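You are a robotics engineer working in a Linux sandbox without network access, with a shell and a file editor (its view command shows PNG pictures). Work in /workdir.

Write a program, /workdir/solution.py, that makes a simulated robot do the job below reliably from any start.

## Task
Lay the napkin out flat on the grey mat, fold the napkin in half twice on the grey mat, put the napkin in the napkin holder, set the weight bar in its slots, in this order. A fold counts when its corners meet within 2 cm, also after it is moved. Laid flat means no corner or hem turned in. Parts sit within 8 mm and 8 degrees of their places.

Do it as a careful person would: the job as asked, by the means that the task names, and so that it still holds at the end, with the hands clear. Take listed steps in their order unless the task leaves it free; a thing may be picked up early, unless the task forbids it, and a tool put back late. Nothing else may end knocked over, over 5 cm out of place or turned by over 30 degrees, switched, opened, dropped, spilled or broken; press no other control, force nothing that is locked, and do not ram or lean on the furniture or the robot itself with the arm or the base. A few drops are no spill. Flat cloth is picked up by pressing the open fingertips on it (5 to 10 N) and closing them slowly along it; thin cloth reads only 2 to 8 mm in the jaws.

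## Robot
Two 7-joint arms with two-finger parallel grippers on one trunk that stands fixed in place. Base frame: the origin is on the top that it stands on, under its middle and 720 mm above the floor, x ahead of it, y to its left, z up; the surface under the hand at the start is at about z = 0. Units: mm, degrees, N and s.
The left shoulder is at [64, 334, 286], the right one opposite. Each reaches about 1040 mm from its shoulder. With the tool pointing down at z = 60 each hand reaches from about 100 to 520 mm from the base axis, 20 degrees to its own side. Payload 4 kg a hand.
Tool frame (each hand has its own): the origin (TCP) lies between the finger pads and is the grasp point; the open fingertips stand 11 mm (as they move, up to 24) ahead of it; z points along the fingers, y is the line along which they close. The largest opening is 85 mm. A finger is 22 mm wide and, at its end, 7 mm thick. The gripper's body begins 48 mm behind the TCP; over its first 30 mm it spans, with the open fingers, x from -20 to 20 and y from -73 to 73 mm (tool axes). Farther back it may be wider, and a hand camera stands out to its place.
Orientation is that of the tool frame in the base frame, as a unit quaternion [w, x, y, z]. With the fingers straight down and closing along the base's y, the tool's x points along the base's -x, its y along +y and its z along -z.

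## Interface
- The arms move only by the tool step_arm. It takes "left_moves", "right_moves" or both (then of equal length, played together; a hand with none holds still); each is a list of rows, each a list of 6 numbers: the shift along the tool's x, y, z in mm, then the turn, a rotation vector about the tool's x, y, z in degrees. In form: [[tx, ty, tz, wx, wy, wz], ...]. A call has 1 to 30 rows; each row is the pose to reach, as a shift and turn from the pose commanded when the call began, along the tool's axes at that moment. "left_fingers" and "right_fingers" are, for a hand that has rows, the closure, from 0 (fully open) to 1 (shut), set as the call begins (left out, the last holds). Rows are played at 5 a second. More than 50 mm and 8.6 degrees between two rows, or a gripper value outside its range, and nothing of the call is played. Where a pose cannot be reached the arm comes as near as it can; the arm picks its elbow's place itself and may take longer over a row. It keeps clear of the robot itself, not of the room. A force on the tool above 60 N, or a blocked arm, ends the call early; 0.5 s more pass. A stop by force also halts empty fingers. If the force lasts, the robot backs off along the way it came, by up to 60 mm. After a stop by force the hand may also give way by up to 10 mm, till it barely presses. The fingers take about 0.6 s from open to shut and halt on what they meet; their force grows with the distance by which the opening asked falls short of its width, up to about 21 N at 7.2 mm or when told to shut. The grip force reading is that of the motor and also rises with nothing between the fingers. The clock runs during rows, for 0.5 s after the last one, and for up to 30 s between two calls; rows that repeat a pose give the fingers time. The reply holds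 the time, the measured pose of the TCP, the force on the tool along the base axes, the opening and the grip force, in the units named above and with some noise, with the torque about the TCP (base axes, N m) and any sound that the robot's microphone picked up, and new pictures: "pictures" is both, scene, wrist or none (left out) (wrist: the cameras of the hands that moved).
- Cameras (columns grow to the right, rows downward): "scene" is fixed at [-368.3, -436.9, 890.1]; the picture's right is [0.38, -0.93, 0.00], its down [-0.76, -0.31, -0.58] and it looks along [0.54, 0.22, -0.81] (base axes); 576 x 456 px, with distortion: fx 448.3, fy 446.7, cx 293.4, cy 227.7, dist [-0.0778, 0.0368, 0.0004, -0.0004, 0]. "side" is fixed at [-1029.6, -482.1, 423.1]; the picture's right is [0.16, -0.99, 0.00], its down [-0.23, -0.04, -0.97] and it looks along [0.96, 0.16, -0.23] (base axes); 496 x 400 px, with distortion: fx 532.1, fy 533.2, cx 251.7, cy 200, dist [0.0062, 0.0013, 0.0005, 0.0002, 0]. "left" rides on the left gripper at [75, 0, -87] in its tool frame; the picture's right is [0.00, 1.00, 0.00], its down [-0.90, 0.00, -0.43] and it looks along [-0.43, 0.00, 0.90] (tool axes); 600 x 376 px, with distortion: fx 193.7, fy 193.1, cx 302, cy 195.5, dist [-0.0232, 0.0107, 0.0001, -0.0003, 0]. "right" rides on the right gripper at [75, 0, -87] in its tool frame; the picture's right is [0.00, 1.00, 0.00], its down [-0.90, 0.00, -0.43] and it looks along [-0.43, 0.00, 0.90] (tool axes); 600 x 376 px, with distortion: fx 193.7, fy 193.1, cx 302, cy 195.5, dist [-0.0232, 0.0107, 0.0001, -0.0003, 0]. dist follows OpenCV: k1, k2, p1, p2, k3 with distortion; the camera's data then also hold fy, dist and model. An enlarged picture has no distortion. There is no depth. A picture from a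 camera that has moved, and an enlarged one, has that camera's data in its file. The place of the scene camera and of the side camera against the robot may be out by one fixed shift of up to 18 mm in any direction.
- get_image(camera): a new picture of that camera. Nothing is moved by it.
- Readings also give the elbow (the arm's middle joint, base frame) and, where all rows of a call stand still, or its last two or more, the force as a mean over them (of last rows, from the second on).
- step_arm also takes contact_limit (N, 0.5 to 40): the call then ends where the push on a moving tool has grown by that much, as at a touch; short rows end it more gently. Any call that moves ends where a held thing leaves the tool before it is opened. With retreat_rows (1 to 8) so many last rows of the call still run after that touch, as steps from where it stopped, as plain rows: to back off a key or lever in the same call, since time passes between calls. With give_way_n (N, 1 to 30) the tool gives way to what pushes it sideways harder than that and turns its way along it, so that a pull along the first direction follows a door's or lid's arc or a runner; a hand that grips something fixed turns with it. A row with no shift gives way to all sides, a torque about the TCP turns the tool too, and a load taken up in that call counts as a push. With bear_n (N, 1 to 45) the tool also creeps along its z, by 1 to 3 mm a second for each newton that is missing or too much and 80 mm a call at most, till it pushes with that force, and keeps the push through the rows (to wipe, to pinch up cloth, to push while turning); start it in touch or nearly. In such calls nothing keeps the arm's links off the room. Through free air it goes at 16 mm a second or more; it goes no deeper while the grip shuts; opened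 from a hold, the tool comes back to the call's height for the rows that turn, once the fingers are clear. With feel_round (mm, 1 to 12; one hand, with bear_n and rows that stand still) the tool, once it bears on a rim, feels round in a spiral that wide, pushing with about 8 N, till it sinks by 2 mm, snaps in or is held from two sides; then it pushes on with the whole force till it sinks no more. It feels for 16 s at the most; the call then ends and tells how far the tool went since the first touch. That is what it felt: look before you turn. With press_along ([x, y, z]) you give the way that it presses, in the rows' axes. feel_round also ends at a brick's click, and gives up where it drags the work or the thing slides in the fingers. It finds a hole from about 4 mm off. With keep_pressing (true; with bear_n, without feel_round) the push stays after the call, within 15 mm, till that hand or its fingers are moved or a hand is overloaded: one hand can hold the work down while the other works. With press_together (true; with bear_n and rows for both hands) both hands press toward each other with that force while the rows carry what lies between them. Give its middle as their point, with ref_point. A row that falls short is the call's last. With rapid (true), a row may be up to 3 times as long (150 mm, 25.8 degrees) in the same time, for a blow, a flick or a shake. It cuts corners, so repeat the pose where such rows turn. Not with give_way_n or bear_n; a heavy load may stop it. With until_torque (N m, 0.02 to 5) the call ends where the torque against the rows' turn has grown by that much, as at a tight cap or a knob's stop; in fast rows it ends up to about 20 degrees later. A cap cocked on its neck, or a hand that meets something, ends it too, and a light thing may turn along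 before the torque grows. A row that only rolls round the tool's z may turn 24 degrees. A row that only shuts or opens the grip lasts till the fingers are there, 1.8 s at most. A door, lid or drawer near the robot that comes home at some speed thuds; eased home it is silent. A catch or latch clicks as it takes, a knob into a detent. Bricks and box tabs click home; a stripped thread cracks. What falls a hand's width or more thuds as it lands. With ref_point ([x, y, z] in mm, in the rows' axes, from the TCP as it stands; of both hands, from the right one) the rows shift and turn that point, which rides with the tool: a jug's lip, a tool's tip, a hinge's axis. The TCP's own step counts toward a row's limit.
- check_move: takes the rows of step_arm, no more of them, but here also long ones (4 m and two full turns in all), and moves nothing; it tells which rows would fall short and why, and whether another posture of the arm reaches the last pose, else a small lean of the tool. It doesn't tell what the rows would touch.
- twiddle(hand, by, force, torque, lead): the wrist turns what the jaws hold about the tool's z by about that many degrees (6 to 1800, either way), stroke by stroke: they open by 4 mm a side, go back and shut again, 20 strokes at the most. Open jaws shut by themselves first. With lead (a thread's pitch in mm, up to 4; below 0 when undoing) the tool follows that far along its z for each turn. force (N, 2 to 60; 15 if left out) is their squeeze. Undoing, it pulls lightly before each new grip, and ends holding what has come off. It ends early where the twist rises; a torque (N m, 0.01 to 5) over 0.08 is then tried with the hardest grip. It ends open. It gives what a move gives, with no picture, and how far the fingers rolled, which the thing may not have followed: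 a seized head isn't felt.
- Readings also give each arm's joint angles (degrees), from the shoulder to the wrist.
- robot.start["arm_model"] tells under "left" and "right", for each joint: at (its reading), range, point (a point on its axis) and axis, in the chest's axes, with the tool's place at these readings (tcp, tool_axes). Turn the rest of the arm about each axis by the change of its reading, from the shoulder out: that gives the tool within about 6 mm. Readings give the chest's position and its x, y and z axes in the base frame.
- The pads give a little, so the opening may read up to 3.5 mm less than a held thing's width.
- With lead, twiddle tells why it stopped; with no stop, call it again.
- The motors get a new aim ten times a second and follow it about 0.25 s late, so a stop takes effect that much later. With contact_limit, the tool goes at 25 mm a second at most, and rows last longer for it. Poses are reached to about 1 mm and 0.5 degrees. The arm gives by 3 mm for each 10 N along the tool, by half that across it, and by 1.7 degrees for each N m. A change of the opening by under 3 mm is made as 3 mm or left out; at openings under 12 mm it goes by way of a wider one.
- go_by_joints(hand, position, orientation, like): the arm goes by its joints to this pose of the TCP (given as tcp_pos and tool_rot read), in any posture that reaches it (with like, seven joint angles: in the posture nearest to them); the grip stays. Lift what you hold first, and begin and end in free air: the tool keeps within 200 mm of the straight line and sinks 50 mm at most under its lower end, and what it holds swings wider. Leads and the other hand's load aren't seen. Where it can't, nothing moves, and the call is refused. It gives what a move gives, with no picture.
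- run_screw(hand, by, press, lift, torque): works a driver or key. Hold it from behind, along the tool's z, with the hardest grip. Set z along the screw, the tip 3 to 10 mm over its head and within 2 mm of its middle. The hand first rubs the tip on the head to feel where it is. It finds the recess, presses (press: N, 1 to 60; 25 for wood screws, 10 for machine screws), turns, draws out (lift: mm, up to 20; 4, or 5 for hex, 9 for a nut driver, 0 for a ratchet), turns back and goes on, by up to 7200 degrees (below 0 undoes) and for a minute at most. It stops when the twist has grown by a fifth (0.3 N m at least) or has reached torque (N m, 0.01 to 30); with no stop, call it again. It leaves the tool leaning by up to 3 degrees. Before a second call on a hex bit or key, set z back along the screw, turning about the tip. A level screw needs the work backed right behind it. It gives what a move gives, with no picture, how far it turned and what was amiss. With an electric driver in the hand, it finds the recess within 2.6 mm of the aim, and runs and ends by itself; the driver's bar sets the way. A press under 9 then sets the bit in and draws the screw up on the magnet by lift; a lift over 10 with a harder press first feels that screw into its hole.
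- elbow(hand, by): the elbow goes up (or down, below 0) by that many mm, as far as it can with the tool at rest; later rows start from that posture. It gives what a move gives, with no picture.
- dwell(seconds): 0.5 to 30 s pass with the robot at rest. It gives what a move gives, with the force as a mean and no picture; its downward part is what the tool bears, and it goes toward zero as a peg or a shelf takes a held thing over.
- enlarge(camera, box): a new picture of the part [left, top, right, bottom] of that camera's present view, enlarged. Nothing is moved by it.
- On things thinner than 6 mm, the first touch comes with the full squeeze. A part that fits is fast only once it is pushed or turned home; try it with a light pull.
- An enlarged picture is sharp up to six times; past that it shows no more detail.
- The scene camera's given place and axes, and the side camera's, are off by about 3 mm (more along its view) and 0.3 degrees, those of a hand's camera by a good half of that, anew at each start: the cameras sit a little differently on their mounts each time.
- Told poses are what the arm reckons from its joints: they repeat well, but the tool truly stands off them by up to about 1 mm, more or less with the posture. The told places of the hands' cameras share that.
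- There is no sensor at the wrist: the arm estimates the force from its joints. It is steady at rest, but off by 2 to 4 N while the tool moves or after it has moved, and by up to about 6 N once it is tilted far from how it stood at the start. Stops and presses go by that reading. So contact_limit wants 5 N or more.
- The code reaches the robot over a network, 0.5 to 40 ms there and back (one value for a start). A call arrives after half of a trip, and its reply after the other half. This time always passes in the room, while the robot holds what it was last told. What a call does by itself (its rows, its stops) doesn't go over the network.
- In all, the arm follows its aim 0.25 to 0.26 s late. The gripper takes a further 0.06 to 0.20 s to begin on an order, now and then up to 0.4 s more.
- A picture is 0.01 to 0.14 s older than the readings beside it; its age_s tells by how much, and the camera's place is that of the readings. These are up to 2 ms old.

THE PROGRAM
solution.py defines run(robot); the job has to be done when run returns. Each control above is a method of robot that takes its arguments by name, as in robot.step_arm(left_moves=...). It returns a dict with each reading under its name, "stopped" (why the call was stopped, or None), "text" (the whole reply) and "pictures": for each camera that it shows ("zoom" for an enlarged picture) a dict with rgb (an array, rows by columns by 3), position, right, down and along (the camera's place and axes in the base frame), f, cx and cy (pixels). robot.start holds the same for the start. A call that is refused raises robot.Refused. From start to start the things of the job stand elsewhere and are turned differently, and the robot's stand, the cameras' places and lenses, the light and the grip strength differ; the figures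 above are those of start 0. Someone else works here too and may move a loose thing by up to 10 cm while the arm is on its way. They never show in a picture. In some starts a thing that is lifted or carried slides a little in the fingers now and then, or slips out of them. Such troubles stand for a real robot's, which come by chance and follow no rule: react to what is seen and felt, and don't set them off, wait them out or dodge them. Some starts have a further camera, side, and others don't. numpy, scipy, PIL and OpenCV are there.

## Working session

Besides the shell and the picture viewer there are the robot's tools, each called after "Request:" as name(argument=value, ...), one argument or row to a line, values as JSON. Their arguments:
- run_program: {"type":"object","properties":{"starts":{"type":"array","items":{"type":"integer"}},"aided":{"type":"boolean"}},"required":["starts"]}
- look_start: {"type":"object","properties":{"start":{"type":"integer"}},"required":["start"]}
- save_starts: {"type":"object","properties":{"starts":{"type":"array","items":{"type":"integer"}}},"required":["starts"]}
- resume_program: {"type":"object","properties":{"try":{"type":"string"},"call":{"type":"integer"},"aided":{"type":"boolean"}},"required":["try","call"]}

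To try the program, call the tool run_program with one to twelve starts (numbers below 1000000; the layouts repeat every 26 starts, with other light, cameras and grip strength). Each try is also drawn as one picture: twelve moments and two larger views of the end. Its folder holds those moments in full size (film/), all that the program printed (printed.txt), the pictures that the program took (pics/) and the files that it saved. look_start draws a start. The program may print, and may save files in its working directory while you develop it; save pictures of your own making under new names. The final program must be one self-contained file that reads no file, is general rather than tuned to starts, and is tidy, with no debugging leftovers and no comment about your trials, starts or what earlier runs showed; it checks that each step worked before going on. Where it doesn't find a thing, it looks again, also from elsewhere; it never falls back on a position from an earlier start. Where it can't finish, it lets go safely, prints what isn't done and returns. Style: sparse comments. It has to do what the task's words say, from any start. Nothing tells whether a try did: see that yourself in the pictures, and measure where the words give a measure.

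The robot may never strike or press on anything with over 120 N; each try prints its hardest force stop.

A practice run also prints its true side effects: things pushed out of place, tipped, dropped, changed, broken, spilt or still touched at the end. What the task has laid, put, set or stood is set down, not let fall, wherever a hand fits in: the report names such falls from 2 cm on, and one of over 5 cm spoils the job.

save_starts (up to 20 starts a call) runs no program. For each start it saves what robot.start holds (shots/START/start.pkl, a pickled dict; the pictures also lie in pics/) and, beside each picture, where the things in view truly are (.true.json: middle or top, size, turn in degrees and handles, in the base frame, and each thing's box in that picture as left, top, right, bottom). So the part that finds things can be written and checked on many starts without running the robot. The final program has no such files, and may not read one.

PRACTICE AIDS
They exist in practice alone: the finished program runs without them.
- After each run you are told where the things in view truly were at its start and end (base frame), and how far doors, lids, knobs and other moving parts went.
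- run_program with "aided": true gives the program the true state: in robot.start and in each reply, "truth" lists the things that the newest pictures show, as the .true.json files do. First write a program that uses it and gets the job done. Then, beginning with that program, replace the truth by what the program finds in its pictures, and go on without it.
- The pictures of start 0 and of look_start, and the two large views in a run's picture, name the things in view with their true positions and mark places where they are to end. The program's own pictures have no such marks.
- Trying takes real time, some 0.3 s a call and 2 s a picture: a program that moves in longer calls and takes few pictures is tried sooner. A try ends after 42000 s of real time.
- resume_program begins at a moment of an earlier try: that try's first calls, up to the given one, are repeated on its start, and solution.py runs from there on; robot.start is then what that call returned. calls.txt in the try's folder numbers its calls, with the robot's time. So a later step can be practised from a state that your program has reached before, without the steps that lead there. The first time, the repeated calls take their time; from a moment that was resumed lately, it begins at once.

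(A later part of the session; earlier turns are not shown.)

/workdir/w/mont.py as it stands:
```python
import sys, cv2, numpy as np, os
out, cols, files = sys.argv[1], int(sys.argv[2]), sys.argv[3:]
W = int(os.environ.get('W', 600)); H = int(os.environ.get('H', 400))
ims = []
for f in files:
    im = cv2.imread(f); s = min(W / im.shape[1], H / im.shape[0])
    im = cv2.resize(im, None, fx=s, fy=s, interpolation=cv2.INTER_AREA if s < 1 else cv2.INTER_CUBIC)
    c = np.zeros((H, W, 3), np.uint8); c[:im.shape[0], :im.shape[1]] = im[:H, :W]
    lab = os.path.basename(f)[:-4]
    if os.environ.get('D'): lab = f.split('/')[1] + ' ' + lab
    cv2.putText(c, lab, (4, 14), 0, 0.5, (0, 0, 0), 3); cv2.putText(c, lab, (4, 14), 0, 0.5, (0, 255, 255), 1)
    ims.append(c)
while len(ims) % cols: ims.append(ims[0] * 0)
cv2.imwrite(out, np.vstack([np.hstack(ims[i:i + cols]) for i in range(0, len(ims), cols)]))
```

```bash
cd /workdir && cat src/b_see.py
```

```text
def project(picture, points):
    axes = np.array([picture['right'], picture['down'], picture['along']], float)
    q = (np.asarray(points, float) - picture['position']) @ axes.T
    x, y = (q[..., i] / np.maximum(q[..., 2], 1e-3) for i in (0, 1))
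    if picture.get('dist') is not None:
        k1, k2, p1, p2, k3 = picture['dist']
        r2 = np.minimum(x * x + y * y, 6.0)
        k = 1 + r2 * (k1 + r2 * (k2 + r2 * k3))
        x, y = (x * k + 2 * p1 * x * y + p2 * (r2 + 2 * x * x), y * k + p1 * (r2 + 2 * y * y) + 2 * p2 * x * y)
    return np.stack([picture['cx'] + picture['f'] * x, picture['cy'] + picture.get('fy', picture['f']) * y], -1)


def disc(radius):
    return cv2.getStructuringElement(cv2.MORPH_ELLIPSE, (2 * int(radius) + 1,) * 2)


def opened(mask, radius):
    return cv2.morphologyEx(mask.astype(np.uint8), cv2.MORPH_OPEN, disc(radius)) > 0


def closed(mask, radius):
    return cv2.morphologyEx(mask.astype(np.uint8), cv2.MORPH_CLOSE, disc(radius)) > 0


def grown(mask, radius):
    return cv2.dilate(mask.astype(np.uint8), disc(radius)) > 0


def largest(mask):
    count, labels, stats, _ = cv2.connectedComponentsWithStats(mask.astype(np.uint8))
    return labels == 1 + np.argmax(stats[1:, cv2.CC_STAT_AREA]) if count > 1 else mask


class Plan:
    """A picture redrawn as seen from straight above, on a level plane; rows run along x, columns along y."""

    def __init__(self, picture, low, high, z=0.0, cell=1.5, fingers=False):
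        self.low, self.cell = np.array(low, float), cell
        x, y = np.meshgrid(np.arange(low[0], high[0], cell), np.arange(low[1], high[1], cell), indexing='ij')
        self.xy = np.stack([x, y], -1)
        uv = project(picture, np.stack([x, y, np.full_like(x, z)], -1)).astype(np.float32)
        height, width = picture['rgb'].shape[:2]
        self.seen = (uv > 1).all(-1) & (uv < [width - 2, height - 2]).all(-1)
        if fingers:
            u, v = (uv - [picture['cx'], picture['cy']]).transpose(2, 0, 1) / picture['f']
            self.seen &= (v < 0.05) | (np.abs(u) > 0.6 + v)
        self.rgb = cv2.remap(np.asarray(picture['rgb'], np.float32), uv[..., 0], uv[..., 1], cv2.INTER_LINEAR,
                             borderMode=cv2.BORDER_REPLICATE) + 4

    def outline(self, mask):
        contours, _ = cv2.findContours(mask.astype(np.uint8), cv2.RETR_EXTERNAL, cv2.CHAIN_APPROX_NONE)
        return max(contours, key=len)[:, 0, ::-1] * self.cell + self.low

    def wood(self):
        """About one on the wooden top, about zero on everything grey, black or red."""
        yellow = cv2.GaussianBlur(self.rgb[..., 1] - self.rgb[..., 2], (0, 0), 0.7)
        low, high = np.percentile(yellow[self.seen], (15, 92))
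        return np.clip((yellow - low) / max(high - low, 10), 0, 0.8) / 0.8

    def match(self, values, boxes, yaws, where=True):
        """Score, place and heading at which a shape stands out best; a box is (offset, half length, half width)."""
        half = int((max(np.hypot(abs(offset) + a, b) for offset, a, b in boxes) + 10) / self.cell)
        grid = np.stack(np.mgrid[-half:half + 1, -half:half + 1], -1).astype(np.float32) * self.cell
        best = (-np.inf, None, None)
        for yaw in yaws:
            u, v = grid @ direction(yaw), grid @ left_of(direction(yaw))
            inside = np.max([np.minimum(a - abs(u - offset), b - abs(v)) for offset, a, b in boxes], 0)
            shape = np.clip(inside / self.cell + 0.5, 0, 1).astype(np.float32)
            kernel = shape - cv2.GaussianBlur(shape, (0, 0), 5 / self.cell)
            score = cv2.filter2D(values.astype(np.float32), -1, kernel / (kernel * shape).sum())
            score = np.where(where, score, -1)
            index = np.unravel_index(np.argmax(score), score.shape)
            if score[index] > best[0]:
                best = float(score[index]), self.xy[index].copy(), float(yaw)
        return best

    def corner(self, mask, guess, outward, reach=45.0):
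        """The mask's corner near a guess and the directions of its two hems, the clockwise one first."""
        contours, _ = cv2.findContours(mask.astype(np.uint8), cv2.RETR_EXTERNAL, cv2.CHAIN_APPROX_NONE)
        cells = np.concatenate([np.zeros((0, 2), int)] + [c[:, 0, ::-1] for c in contours if len(c) > 80])
        points = cells[~grown(~self.seen, 5 / self.cell)[tuple(cells.T)]] * self.cell + self.low
        near = points[np.linalg.norm(points - guess, axis=1) < reach]
        if len(near) < 20:
            return None
        tip = near[np.argmax(near @ outward)]
        away = np.linalg.norm(points - tip, axis=1)
        lines = []
        for side in (1, -1):
            hem = points[(away > 7) & (away < 36) & (side * (points - tip) @ left_of(outward) > 0)]
            if len(hem) < 10:
                return None
            line = cv2.fitLine(hem.astype(np.float32), cv2.DIST_HUBER, 1.0, 0.01, 0.01)[:, 0].astype(float)
            lines.append((line[2:], line[:2] * np.sign(line[:2] @ (line[2:] - tip))))
        (a, u), (b, v) = lines
        if abs(u @ v) > 0.6:
            return None
        crossing = a + np.linalg.solve(np.array([u, -v]).T, b - a)[0] * u
        return (crossing if np.linalg.norm(crossing - tip) < 8 else tip), u, v

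    def halfway(self, mask, p, way):
        """The middle of the mask along a line through p, and its length there."""
        offsets = self.xy[largest(mask)] - p
        along = offsets[np.abs(offsets @ left_of(way)) < 10] @ way
        if len(along) < 100:
            return p, 0.0
        low, high = np.percentile(along, (1, 99))
        return p + way * (low + high) / 2, (high - low) / 0.98

    def red(self):
        r, g, b = np.log(cv2.GaussianBlur(self.rgb, (0, 0), 0.7)).transpose(2, 0, 1)
        return (r + b - 2 * g > 0.26) & (r - g > 0.3) & (r > np.log(35)) & self.seen

    def cloth(self):
        """The red cloth together with its light stripes."""
        red = opened(self.red(), 1)
        if not red.any():
            return red
        r, g, b = cv2.GaussianBlur(self.rgb, (0, 0), 0.7).transpose(2, 0, 1).copy()
        spread = 6 / self.cell
        shade = cv2.GaussianBlur(r * red, (0, 0), spread) / (cv2.GaussianBlur(red.astype(np.float32), (0, 0), spread) + 1e-6)
        stripes = b > 1.2 * cv2.morphologyEx(b, cv2.MORPH_OPEN, disc(10 / self.cell))
        stripes &= grown(red, 10 / self.cell) & self.seen & (g / b < 1.09 * np.median((g / b)[red])) & (r > 0.88 * shade)
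        return opened(closed(red | stripes, 4.5 / self.cell), 4.5 / self.cell)


def solid(plan):
    return 1 - plan.wood()


def slender(plan):
    return cv2.morphologyEx(plan.wood(), cv2.MORPH_BLACKHAT, disc(10 / plan.cell))


def locate(picture, feature, boxes, z, low, high, yaws):
    """Finds a shape whose middle lies between two points, at first roughly and then finely."""
    size = max(np.hypot(abs(offset) + a, b) for offset, a, b in boxes) + 20
    for cell in (2.0, 0.8):
        plan = Plan(picture, np.subtract(low, size), np.add(high, size), z, cell)
        where = ((plan.xy >= low) & (plan.xy <= high)).all(-1)
        score, place, yaw = plan.match(feature(plan), boxes, yaws, where)
        low, high, yaws = place - 5, place + 5, yaw + np.arange(-1.5, 1.6, 0.25)
    return score, place, yaw


def polygon_area(points):
    x, y = points[..., 0], points[..., 1]
    return (x * np.roll(y, -1, -1) - y * np.roll(x, -1, -1)).sum(-1) / 2


class Cloth:
    """The napkin's outline. Corners go near-left, near-right, far-right, far-left; side i starts at corner i."""

    def __init__(self, plan, mask):
        self.outline = plan.outline(mask)
        if polygon_area(self.outline) < 0:
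            self.outline = self.outline[::-1]
        self.area = polygon_area(self.outline)
        self.contour = self.outline.astype(np.float32)
        hull = cv2.approxPolyDP(cv2.convexHull(self.contour), 2.0, True)[:, 0].astype(float)
        if len(hull) < 4:
            hull = cv2.convexHull(self.contour)[:, 0].astype(float)
        fours = hull[np.array(list(combinations(range(len(hull)), 4)))]
        four = fours[np.argmax(np.abs(polygon_area(fours)))]
        if polygon_area(four) < 0:
            four = four[::-1]
        sides = np.array([unit(v) for v in np.roll(four, -1, 0) - four])
        self.corners = np.roll(four, -np.argmax(np.roll(sides[:, 1], 2) - sides[:, 1]), 0)
        self.lengths = np.linalg.norm(np.roll(self.corners, -1, 0) - self.corners, axis=1)
        self.centre = self.corners.mean(0)
        self.square = np.array([self.sharp_corner(i) for i in range(4)])
        near_left, near_right, far_right, far_left = self.square
        self.far = unit(far_left + far_right - near_left - near_right - left_of(far_left + near_left - far_right - near_right))

    def measures(self, width, depth, slack, fill):
        """Whether the outline is a rectangle of about that size."""
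        diagonals = np.linalg.norm(self.corners[:2] - self.corners[2:], axis=1)
        return (np.all(np.abs(self.lengths - [width, depth] * 2) < slack) and np.ptp(diagonals) < 2 * slack
                and self.area > fill * width * depth)

    def middle(self):
        moments = cv2.moments(self.contour)
        return np.array([moments['m10'], moments['m01']]) / moments['m00']

    def side_points(self, i):
        a, b = (np.argmin(np.linalg.norm(self.outline - self.corners[k % 4], axis=1)) for k in (i, i + 1))
        return np.roll(self.outline, -a, 0)[:(b - a) % len(self.outline) + 1]

    def sharp_corner(self, i):
        """Where the two hems that meet at a corner cross."""
        lines = []
        for side in (i - 1, i):
            points = self.side_points(side)
            away = np.linalg.norm(points - self.corners[i], axis=1)
            points = points[(away > 10) & (away < 60)].astype(np.float32)
            if len(points) < 5:
                return self.corners[i]
            lines.append(cv2.fitLine(points, cv2.DIST_HUBER, 1.5, 0.01, 0.01)[:, 0].astype(float))
        a, b = lines
        t = np.linalg.lstsq(np.array([a[:2], -b[:2]]).T, b[2:] - a[2:], rcond=1e-2)[0]
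        crossing = a[2:] + t[0] * a[:2]
        return crossing if np.linalg.norm(crossing - self.corners[i]) < 15 else self.corners[i]

    def depth(self, p):
        """How far p lies inside the outline."""
        return cv2.pointPolygonTest(self.contour, (float(p[0]), float(p[1])), True)

    def inside(self, p, depth):
        """The first point from p toward the middle that lies so deep inside the outline."""
        way = unit(self.centre - p)
        for t in np.arange(0, np.linalg.norm(self.centre - p), 2.0):
            if self.depth(p + t * way) >= depth:
                return p + t * way
        return self.centre

    def hem(self, corner, side, reach=70.0):
        """The direction in which a side leaves one of its corners."""
        points = self.side_points(side)
        near = np.linalg.norm(points - self.corners[corner], axis=1) < reach
        return unit(points[near].mean(0) - self.corners[corner])
```

```bash
cd /workdir && cat src/c_job.py | head -c 29000
```

```text
class Hands(Arms):
    """What the fingers can do with cloth. Goals map a hand to (place on the table, rotation matrix)."""

    def hover(self, goals, opening=None, height=HOVER):
        self.move({hand: [(at(p, height), R)] for hand, (p, R) in goals.items()}, opening=opening, pictures='wrist')

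    def rise(self, hands, height=HOVER, **options):
        self.move({hand: [(at(self.tip(hand), height), self.pose(hand)[1])] for hand in hands}, **options)

    def press(self, goals, opening, force=8.0, level=0.0):
        """Sets the fingertips down; gives the height at which each hand found the cloth."""
        self.move({hand: [(at(p, level + z + touch_height(R, opening)), R) for z in (25, 1.5)]
                   for hand, (p, R) in goals.items()}, pace=25)
        for _ in range(5):
            self.stay(goals, 2, bear_n=force)
            if all(-self.force(hand) @ self.pose(hand)[1][:, 2] > force - 2.5 for hand in goals):
                break
        return {hand: self.tip(hand)[2] - touch_height(R, opening) for hand, (_, R) in goals.items()}

    def glide(self, goals, opening, floors, **options):
        self.move({hand: [(at(p, floors[hand] + touch_height(R, opening)), R)] for hand, (p, R) in goals.items()},
                  opening=opening, **options)

    def drag(self, starts, ends, opening=0, level=0.0, pace=20):
        """Presses on the cloth and slides it."""
        self.glide(ends, opening, self.press(starts, opening, level=level), pace=pace)
        self.shift({hand: -70 * self.pose(hand)[1][:, 2] for hand in ends})

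    def pinch(self, goals, opening):
        """Gathers a ridge of cloth in each hand."""
        self.press(goals, opening)
        self.squeeze(goals)

    def squeeze(self, hands):
        """Shuts the fingers along the cloth; a ridge that wedges them apart settles when they let go and shut again."""
        self.stay(hands, 1, bear_n=8.0, opening=0)
        for opening in (24, 32, 40):
            wedged = [hand for hand in hands if self.width(hand) > 5.5]
            if wedged:
                self.stay(wedged, 1, opening=opening)
                self.stay(wedged, 1, opening=0)
        self.check_grip(hands)

    def check_grip(self, hands):
        if any(self.width(hand) < 1.3 for hand in hands):
            raise Failed('the napkin is not in the fingers')

    def one_finger(self, posts, way, yaws, openings, gap, level=0.0):
        """One finger of each hand stands at its post, pressing, while the other moves just above the table."""
        def goals(opening):
            lean = min(np.degrees(np.arcsin(gap / (opening + 7))), 12)
            return {hand: (p + opening / 2 * way, tool(yaws[hand], heading(way), lean)) for hand, p in posts.items()}
        self.move({hand: [(at(p, 45), R)] for hand, (p, R) in goals(openings[0]).items()}, opening=openings[0])
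        floors = self.press(goals(openings[0]), openings[0], 7.0, level)
        for opening in openings[1:]:
            self.glide(goals(opening), opening, floors)

    def corner(self, hand, guess, outward, level=0.0):
        """A corner of the napkin in the hand's newest picture."""
        plan = Plan(self.now['pictures'][hand], guess - 110, guess + 110, level + 1.5, 0.75, fingers=True)
        found = plan.corner(plan.cloth(), guess, unit(outward))
        if found is None:
            raise Failed('a corner of the napkin is not where it was expected')
        return found[0]


class Edge:
    """The side of the napkin that the hands work on: its outward direction, and each hand's end and yaw."""

    def __init__(self, out, sides, yaws):
        self.out, self.sides, self.yaws = out, sides, yaws

    def goals(self, corners, ahead, inset, lean=0.0):
        return {hand: (p + ahead * self.out - inset * self.sides[hand], tool(self.yaws[hand], heading(-self.out), lean))
                for hand, p in corners.items()}

    def corners(self, hands, guesses, level=0.0):
        return {hand: hands.corner(hand, p, self.out + self.sides[hand], level) for hand, p in guesses.items()}


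class Job:
    def __init__(self, robot):
        self.robot = robot
        self.hands = Hands(robot)
        self.cloth = self.mat = self.holder = None

    # Looking

    def look(self, place, R=slanted(), **options):
        self.hands.move({'right': [camera_pose(place, R)]}, pictures='wrist', **options)
        return self.hands.now['pictures']['right']

    def survey(self):
        """Takes both hands out of the way and looks down on the napkin."""
        hands = self.hands
        routes = {'left': [camera_pose((330, 110, 520), tool(90, 270, 25))], 'right': [camera_pose((400, -560, 400), slanted())]}
        if np.linalg.norm(hands.tip('left') - hands.tip('right')) < 260:
            for hand, away in (('left', (0, 130, 100)), ('right', (0, -160, 60))):
                routes[hand].insert(0, (hands.tip(hand) + away, hands.pose(hand)[1]))
        hands.move(routes, opening=OPENING)
        picture = self.robot.enlarge(camera='left', box=[120, 0, 480, 226])['pictures']['zoom']
        if self.mat is None:
            self.mat = locate(picture, solid, MAT, 0, (60, -330), (320, -30), range(-6, 7, 2))[1]
        self.plan = Plan(picture, (-40, -440), (720, 240), 2.0)
        self.cloth = Cloth(self.plan, largest(self.plan.cloth()))
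        return self.cloth

    def find_holder(self):
        low, high = (-20, -760), (330, -420)
        for place in ((170, -570, 400), (120, -640, 450), (240, -520, 450)):
            score, centre, yaw = locate(self.look(place, opening=0), solid, HOLDER, RIM, low, high, range(-20, 21, 2))
            if score > 0.3:
                self.holder = locate(self.look(at(centre, 300)), solid, HOLDER, RIM, centre - 12, centre + 12, [yaw])[1:]
                return
        raise Failed('the napkin holder was not found')

    # Laying flat

    def draw_out(self):
        """Drags the far side away from the robot, which brings the near hem within reach and straightens it."""
        cloth, ends = self.cloth, {}
        for hand, side in zip(HANDS, (1, -1)):
            end = cloth.outline[np.argmax(cloth.outline @ (0.6 * cloth.far + 0.8 * side * left_of(cloth.far)))]
            ends[hand] = cloth.inside(end, 20)
        half = min(np.linalg.norm(ends['left'] - ends['right']) + 40, SIDE - 50) / 2
        starts = {hand: (p, reachable(hand, p, 0, free=True)) for hand, p in ends.items()}
        self.hands.hover(starts, 0)
        self.hands.drag(starts, {hand: ((610, -90 + side * half), tool(0)) for hand, side in zip(HANDS, (1, -1))})

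    def shake_out(self):
        """Hangs the napkin by its near corners and lays it down toward the robot."""
        hands, cloth = self.hands, self.cloth
        opening, along, inside = 42, 31, 16
        goals = {}
        for hand, corner, turn in (('left', 0, 1), ('right', 1, -1)):
            hem = cloth.hem(corner, 0)
            p = cloth.corners[corner] + along * hem + inside * turn * left_of(hem)
            goals[hand] = p, reachable(hand, p, wrap(heading(hem) + 90, -90))
        half = SIDE / 2 - along - 0.36 * opening
        hands.hover(goals, opening)
        hands.press(goals, opening)
        span = hands.tip('right') - hands.tip('left')
        slack = np.linalg.norm(span) / 2 - half
        if slack > 3:
            way = at(unit(span[:2]), 0) * slack
            hands.shift({'left': way, 'right': -way}, pace=10, bear_n=8.0)
        hands.stay(goals, 1, bear_n=8.0, opening=0)
        hands.check_grip(HANDS)
        start = (hands.tip('left') + hands.tip('right'))[:2] / 2

        def route(*stations):
            return {hand: [((x, -90 + side * half, z), tool(0, 180, lean)) for x, z, lean in stations]
                    for hand, side in zip(HANDS, (1, -1))}
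        hands.shift({hand: (15, 0, 40) for hand in HANDS}, pace=20)
        hands.check_grip(HANDS)
        hands.move(route((start[0] + 70, 170, 0), (480, 400, 0)), pace=35)
        hands.move(route((480, 320, 0), (320, 130, 20), (185, 30, 33), (125, 12, 33)), pace=30)
        hands.stay(HANDS, 1, opening=opening)
        hands.shift({hand: (45, 0, 70) for hand in HANDS})

    def slide_home(self):
        """Draws the open napkin onto the mat, as near to the robot's feet as it fits."""
        cloth, hands = self.cloth, self.hands
        far, near_right = direction(-3), np.array([36.0, -277.0])
        targets = {'left': near_right + SIDE * left_of(far), 'right': near_right}
        tools = {'left': tool(0, 180, 25), 'right': tool(0, 222, 34)}
        starts, ends = {}, {}
        for hand, corner, side in (('left', 0, -1), ('right', 1, 1)):
            starts[hand] = cloth.square[corner] + 32 * cloth.far + 32 * side * left_of(cloth.far), tools[hand]
            ends[hand] = targets[hand] + 32 * far + 32 * side * left_of(far), tools[hand]
        hands.hover(starts, 0)
        hands.drag(starts, ends, pace=15)

    # Folding

    def plough(self, edge, corners, span, inset):
        """Takes two corners: one finger pins the cloth while the other pushes the hem up into a ridge."""
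        hands, opening = self.hands, span + 6
        hands.hover(edge.goals(corners, opening / 2 - span, inset, 1.8), opening)
        hands.pinch(edge.goals(edge.corners(hands, corners), opening / 2 - span, inset, 1.8), opening)

    def lay_on(self, edge, corners, short, inset):
        """Lets the held ridges go short of two corners, strokes them flat and tucks them up to the hem below."""
        hands = self.hands
        drops = {hand: p - short[hand] * edge.out for hand, p in corners.items()}
        hands.move({hand: [(at(p - 40 * edge.out, 52), R), (at(p, 16), R)]
                    for hand, (p, R) in edge.goals(drops, 0, inset).items()}, pace=22)
        hands.check_grip(HANDS)
        hands.stay(HANDS, 1, opening=OPENING)
        hands.rise(HANDS, 45)
        posts = {hand: p for hand, (p, _) in edge.goals(drops, -42, inset).items()}
        hands.one_finger(posts, edge.out, edge.yaws, (20, 40, 58, 72, OPENING), 3.5)
        hands.rise(HANDS, 45)
        self.tuck(edge, corners)

    def tuck(self, edge, corners, level=0.0):
        """Slides the top layer up to a finger that stands just outside the hems."""
        hands = self.hands
        hands.hover(edge.goals(corners, -10, 13), 24)
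        corners = edge.corners(hands, corners, level + 2)
        posts = {hand: p for hand, (p, _) in edge.goals(corners, 1.5, 13).items()}
        hands.one_finger(posts, -edge.out, edge.yaws, (24, 16, 9), 2.5, level)
        hands.rise(corners, 7 + level)
        hands.rise(corners, 30 + level, opening=16)
        hands.move({hand: [(at(p, 30 + level), R)] for hand, (p, R) in edge.goals(corners, -5, 7).items()}, opening=0)
        hands.press(edge.goals(corners, -5, 7), 0, level=level + 2)
        hands.rise(corners)

    def first_fold(self):
        """Hangs the napkin by its far corners, lays the free half down and the held half on top of it."""
        hands, span, inset, middle = self.hands, 30, 7.5, -107
        far = self.cloth.far
        edge = Edge(far, {'left': left_of(far), 'right': -left_of(far)}, dict.fromkeys(HANDS, heading(far) + 90))
        self.plough(edge, {'left': self.cloth.square[3], 'right': self.cloth.square[2]}, span, inset)
        edge = Edge(direction(0), {'left': direction(90), 'right': direction(270)}, dict.fromkeys(HANDS, 90))
        hem = self.mat[0] + MAT[0][1] - 4

        def route(*stations):
            return {hand: [((hem + x, middle + side[1] * (SIDE / 2 - inset - 1), z), tool(90, 180, lean))
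                           for x, z, lean in stations] for hand, side in edge.sides.items()}
        hands.shift({hand: (-10, 0, 40) for hand in HANDS}, pace=20)
        hands.check_grip(HANDS)
        hands.move(route((-8, 170, 0), (-8, 300, 0), (27, 372, 0)), pace=35)
        hands.move(route((2, 337, 0), (-58, 312, 0), (-148, 232, 12), (-238, 140, 24)), pace=28)
        hands.move(route((-178, 150, 12), (-118, 110, 0)), pace=28, pictures='wrist')
        corners = edge.corners(hands, {hand: np.array([hem, middle]) + side * SIDE / 2 for hand, side in edge.sides.items()})
        self.lay_on(edge, corners, dict.fromkeys(HANDS, span + 3), inset)

    def second_fold(self):
        """Carries the right end of the strip over onto its left end."""
        hands, span, inset = self.hands, 61, 10
        near_left, near_right, far_right, far_left = self.cloth.square
        onward = unit(far_left + near_left - far_right - near_right)
        turn = heading(onward) - 90
        sides, yaws = {'left': left_of(onward), 'right': -left_of(onward)}, {'left': turn, 'right': turn + 180}
        hands.move({'left': [((300, 0, 130), tool(45))], 'right': [((430, -330, 130), tool(110))]})
        self.plough(Edge(-onward, sides, yaws), {'left': near_right, 'right': far_right}, span, inset)
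        start = {hand: hands.tip(hand) for hand in HANDS}

        def route(*stations):
            return {hand: [(at(start[hand][:2] + along * onward, z), tool(yaws[hand])) for along, z in stations]
                    for hand in HANDS}
        hands.move(route((12, 40)), pace=20)
        hands.check_grip(HANDS)
        hands.move(route((45, 80), (125, 105), (170, 95)), pace=28, pictures='wrist')
        edge = Edge(onward, sides, yaws)
        corners = edge.corners(hands, {'left': near_left - 28 * onward, 'right': far_left - 28 * onward})
        self.lay_on(edge, corners, {'left': span + 20, 'right': span + 9}, inset)

    # Putting away

    def put_away(self):
        """Takes the napkin by the middle of its last fold and trails it over the holder's rim."""
        hands, cloth, bite, opening = self.hands, self.cloth, 22, 31
        self.find_holder()
        centre, yaw = self.holder
        inward = left_of(cloth.far)
        hands.move({'right': [((380, -400, 200), tool(90))]})
        hands.hover({'right': (cloth.centre - 80 * inward, tool(heading(inward) + 90))}, opening, 110)
        plan = Plan(hands.now['pictures']['right'], cloth.centre - 170, cloth.centre + 170, 10.0, 1.0)
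        outline = plan.outline(largest(plan.cloth())) - cloth.centre
        fold = cloth.centre + inward * (outline[np.abs(outline @ cloth.far) < 10] @ inward).min()
        grip = fold + (bite - opening / 2) * inward
        hands.pinch({'right': (grip, tool(heading(inward) + 90, heading(inward), 3))}, opening)
        R = tool(heading(inward) + 90)
        hands.move({'right': [(at(grip - 10 * inward, 50), R), (at(grip - 70 * inward, 90), R)]}, pace=25)
        hands.check_grip(['right'])

        def route(*stations):
            places = [centre + x * direction(yaw) + y * left_of(direction(yaw)) for x, y, _, _ in stations]
            return {'right': [(at(p, z), reachable('right', p, yaw + turn)) for p, (_, _, z, turn) in zip(places, stations)]}
        hands.move(route((240, 180, 90, 180), (238, 70, 90, 160), (205, -5, 90, 125)), pace=35)
        hands.move(route((140, -24, 90, 95), (70, -12, 85, 87), (-10, -2, 60, 90), (-70, 0, 26, 90)), pace=28)
        hands.check_grip(['right'])
        hands.stay(['right'], 1, opening=50)
        hands.rise(['right'], 110)

    def napkin_in_holder(self):
        centre, _ = self.holder
        picture = self.look(at(centre + [25, 0], 330), opening=0)
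        self.plan = Plan(picture, centre - 170, centre + 170, 12.0, 1.0)
        return Cloth(self.plan, largest(self.plan.cloth()))

    def tidy(self):
        """Evens the napkin's corners and slides it to the middle of the holder."""
        hands = self.hands
        centre, yaw = self.holder
        cloth = self.napkin_in_holder()
        edge = Edge(cloth.far, {'right': -left_of(cloth.far)}, {'right': heading(cloth.far) + 90})
        self.tuck(edge, {'right': cloth.square[2]}, 4.0)
        for _ in range(3):
            cloth = self.napkin_in_holder()
            middle, turn = cloth.middle(), heading(cloth.far)
            if np.linalg.norm(middle - centre) < 3.5 and abs(turn - yaw) < 4:
                return
            start = {'right': (middle, slanted(turn))}
            hands.hover(start, OPENING)
            hands.drag(start, {'right': (centre, slanted(yaw))}, OPENING, 7.0, 8)

    def find_bar(self):
        for place in ((330, -560, 380), (400, -640, 450), (330, -420, 450)):
            score, centre, yaw = locate(self.look(place, opening=0), slender, BAR, 10, (170, -800), (480, -300), range(0, 180, 2))
            if score > 0.08:
                return centre, yaw
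        raise Failed('the weight bar was not found')

    def sight_bar(self, centre, yaw, z, reach):
        picture = self.hands.now['pictures']['right']
        score, centre, yaw = locate(picture, slender, BAR, z, centre - reach, centre + reach, yaw + np.arange(-8, 9, 2))
        if score < 0.08:
            raise Failed('the weight bar is not where it was expected')
        return centre, yaw

    def set_bar(self):
        hands = self.hands

        def grasp(p, along, bottom):
            R = slanted(along - 90)
            return at(p, bottom + 24) + 9 * R[:, 2], R
        centre, along = self.find_bar()
        hands.move({'right': [grasp(centre + 20 * direction(along - 90), along, 65)]}, opening=50, pictures='wrist')
        centre, along = self.sight_bar(centre, along, 10, 40)
        hands.move({'right': [grasp(centre, along, 35), grasp(centre, along, 0)]}, pace=20)
        hands.stay(['right'], 1, opening=0)
        hands.move({'right': [grasp(centre, along, 20)]}, pace=15, pictures='wrist')
        if not 17 < hands.width('right') < 28:
            raise Failed('the weight bar is not in the fingers')
        seen, turned = self.sight_bar(centre, along, 30, 10)
        slots, yaw = self.holder
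        aim = yaw + 90 + along - turned
        place = slots + Rotation.from_euler('z', aim - along, degrees=True).apply(at(centre - seen, 0))[:2]
        hands.move({'right': [grasp(centre, along, POSTS + 8), grasp(place, aim, POSTS + 8)]}, pace=25)
        hands.move({'right': [grasp(place, aim, RIM - 4)]}, pace=6, contact_limit=6.0)
        hands.stay(['right'], 1, opening=50)
        hands.move({'right': [grasp(place, aim, 110)]})

    def bar_in_slots(self):
        centre, yaw = self.holder
        for side in (1, -1):
            end = centre + side * 124.7 * direction(yaw + 90)
            score, seen, _ = locate(self.look(at(end, 300), opening=0), solid, BAR_END, RIM + 8, end - 8, end + 8, [yaw + 90])
            if score < 0.15 or abs((seen - end) @ direction(yaw)) > 4:
                return False
        return True


def run(robot):
    job = Job(robot)
    folds = None
    for _ in range(12):
        cloth = job.survey()
        if folds == 2 and cloth.measures(SIDE / 2, SIDE / 2, 25, 0.85):
            job.put_away()
            job.tidy()
            job.set_bar()
            print('bar in slots', job.bar_in_slots())
            return
        if folds == 1 and cloth.measures(SIDE, SIDE / 2, 20, 0.9):
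            job.second_fold()
            folds = 2
        elif folds:
            print('fold failed')
            return
        elif not cloth.measures(SIDE, SIDE, 16, 0.955):
            if cloth.corners[:2, 0].mean() < 200:
                job.draw_out()
            else:
                job.shake_out()
        elif cloth.centre[0] > 245:
            job.slide_home()
        else:
            job.first_fold()
            folds = 1
```

```bash
cd /workdir; cat w/dev.py; cat mk.sh brief.sh show.sh; ls runs | tail -20; nproc
```

```text
import sys, time, pickle
T0 = time.time(); LOG = open('log.txt', 'w'); NPIC = [0]
def log(*a): print(*a, file=LOG, flush=True)
def nap(r):
    for t in r.get('truth') or []:
        if t['name'] == 'napkin': return t
def brief(r, tag=''):
    s = '%-16s t%.1f r%.0f ' % (tag, r['time'], time.time() - T0)
    for h in HANDS:
        w, x, y, z = r[h + '_tool_rot']; R = Rotation.from_quat([x, y, z, w]).as_matrix()
        s += '%s%s F%s w%.1f ' % (h[0], np.round(np.array(r[h + '_tcp_pos']) + 24 * R[:, 2]).astype(int).tolist(), np.round(r[h + '_wrist_force']).astype(int).tolist(), r[h + '_grip_width'])
    s = s.replace(', ', ',')
    t = nap(r)
    if t: s += '| %s %s %s' % (str(np.array(t['own_corners']).astype(int).tolist()).replace(' ', ''), t['lies_open'], t['top_z'])
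    if r.get('stopped'): s += ' STOP ' + r['stopped'][:70]
    log(s)
_step = Arms.step
def step(self, rows, opening=None, **o):
    f = sys._getframe(1)
    while f.f_code.co_name in ('move', 'stay', 'shift', 'step', 'glide'): f = f.f_back
    ok = _step(self, rows, opening, **o)
    brief(self.now, '%s:%d' % (f.f_code.co_name[:11], len(next(iter(rows.values())))))
    if 'short' in self.now['text'] and not self.now['stopped']: log('    TEXT', [l for l in self.now['text'].split('\n') if 'short' in l][0][:200])
    if f.f_code.co_name == 'pinch' and PT: log('    TEXT', self.now['text'].replace('\n', ' | ')[:PT])
    return ok
PT = 0
Arms.step = step
def save(name, rgb):
    NPIC[0] += 1
    cv2.imwrite('s%02d_%s.png' % (NPIC[0], name), np.ascontiguousarray(np.clip(rgb, 0, 255).astype(np.uint8)[..., ::-1]))
def draw(P, c=None, marks=()):
    im = np.clip(P.rgb, 0, 255).astype(np.uint8).copy()
    px = lambda p: tuple(int(round(v)) for v in ((np.array(p[:2]) - P.low) / P.cell)[::-1])
    if c is not None:
        for p in c.outline: im[px(p)[::-1]] = (0, 255, 0)
        for i, p in enumerate(c.corners): cv2.circle(im, px(p), 3 + i, (0, 0, 255), 1)
    for p in marks: cv2.drawMarker(im, px(p), (255, 255, 0), 0, 8)
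    return im[::-1, ::-1]
_survey = Job.survey
def survey(self, *a, **k):
    c = _survey(self, *a, **k)
    if c is not None:
        log('   SEEN area %.3f' % (c.area / SIDE ** 2), 'corners', c.corners.round().astype(int).tolist(), 'len', c.lengths.round().tolist(), 'square', c.square.round().astype(int).tolist())
    save('survey', draw(self.plan, c))
    return c
Job.survey = survey
_CAMS = {}
def snap(job, name, cam, P=None, half=None):
    r = job.robot
    if P is None: return save(name, r.get_image(camera=cam)['pictures'][cam]['rgb'])
    if cam in HANDS or cam not in _CAMS:
        try: _CAMS[cam] = r.get_image(camera=cam)['pictures'][cam]
        except Exception: return
    c = _CAMS[cam]
    u, v = project(c, np.array(P, float)); s = half * c['f'] / np.linalg.norm(np.array(P) - c['position'])
    H, W = c['rgb'].shape[:2]; k = H / W
    save(name, r.enlarge(camera=cam, box=[int(max(0, u - s)), int(max(0, v - s * k)), int(min(W, u + s)), int(min(H, v + s * k))])['pictures']['zoom']['rgb'])
_corner = Plan.corner
def corner(self, mask, guess, outward, *a, **k):
    r = _corner(self, mask, guess, outward, *a, **k)
    log('   CORNER', np.round(guess), None if r is None else (r[0].round(1).tolist(), round(heading(r[1])), round(heading(r[2]))))
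    im = draw(self, None, [] if r is None else [r[0]]).copy(); e = (mask & ~(cv2.erode(mask.astype(np.uint8), disc(1)) > 0))[::-1, ::-1]; im[e] = (0, 255, 0)
    c = (np.array(im.shape[:2]) - (np.array(guess) - self.low) / self.cell).astype(int); h = int(90 / self.cell)
    save('corner', im[max(0, c[0] - h):c[0] + h, max(0, c[1] - h):c[1] + h])
    return r
Plan.corner = corner
_locate = locate
def locate(picture, feature, boxes, z, low, high, yaws):
    r = _locate(picture, feature, boxes, z, low, high, yaws)
    name = [k for k in ('MAT', 'HOLDER', 'BAR', 'BAR_END', 'KNOB') if globals()[k] is boxes][0]
    log('   LOCATE %s z%.0f score %.2f %s %.2f' % (name, z, r[0], r[1].round(1), r[2]))
    if name != 'MAT' and PICS_LOCATE:
        s = 40 if name in ('BAR_END', 'KNOB') else 170
        P = Plan(picture, r[1] - s, r[1] + s, z, s / 170)
        u = direction(r[2])
        save(name, draw(P, None, [r[1] + (o + i * a) * u + j * b * left_of(u) for o, a, b in boxes for i in (1, -1) for j in (1, -1)]))
    return r
PICS_LOCATE = True
_nih = Job.napkin_in_holder
def nih(self):
    c = _nih(self); t = nap(self.hands.now)
    log('   TRAY middle', c.middle().round(1), 'turn %.1f' % heading(c.far), 'len', c.lengths.round().tolist(), 'truth', t and t['centre'])
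    save('tray', draw(self.plan, c)); return c
Job.napkin_in_holder = nih
def variant():
    n = int(open('/workdir/w/variant.txt').read()); open('/workdir/w/variant.txt', 'w').write(str(n + 1)); log('VARIANT', n); return n
def tips(job, name, hand='right'):
    save(name, job.robot.enlarge(camera=hand, box=[252, 190, 352, 253])['pictures']['zoom']['rgb'])
cd /workdir
if [ -n "$1" ]; then cat src/*.py w/dev.py > solution.py; [ -f "$1" ] && cat "$1" >> solution.py; else cat src/*.py > solution.py; fi
python3 -m py_compile solution.py && wc -l solution.py
# usage: brief.sh N : short logs + montage of the last N runs
cd /workdir; ds=$(ls -d runs/* | tail -$1); for d in $ds; do echo $d; grep -v "${G:-^press}" $d/log.txt | sed -E 's/ t[0-9.]+ r[0-9]+ l\[[^]]*\] F\[[^]]*\] w[0-9.]+//' | cut -c1-150; done
W=${W:-400} H=${H:-300} python3 w/mont.py w/m0.png ${2:-4} $(for d in $ds; do ls $d/s[0-9]*.png; done)
# usage: show.sh [cols] : log + montage of the last run
cd /workdir; d=$(ls -d runs/* | tail -1); echo $d; grep -v "${G:-^press}" $d/log.txt | cut -c1-${C:-175}; W=${W:-500} H=${H:-400} python3 w/mont.py w/m0.png ${1:-3} $d/s[0-9]*.png
055_start12
056_start12
057_start12
058_start12
059_start12
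060_start12
061_start12
062_start12
063_start12
064_start12
065_start12
066_start12
067_start12
068_start12
069_start12
070_start12
071_start12
072_start12
073_start12
074_start12
2
```

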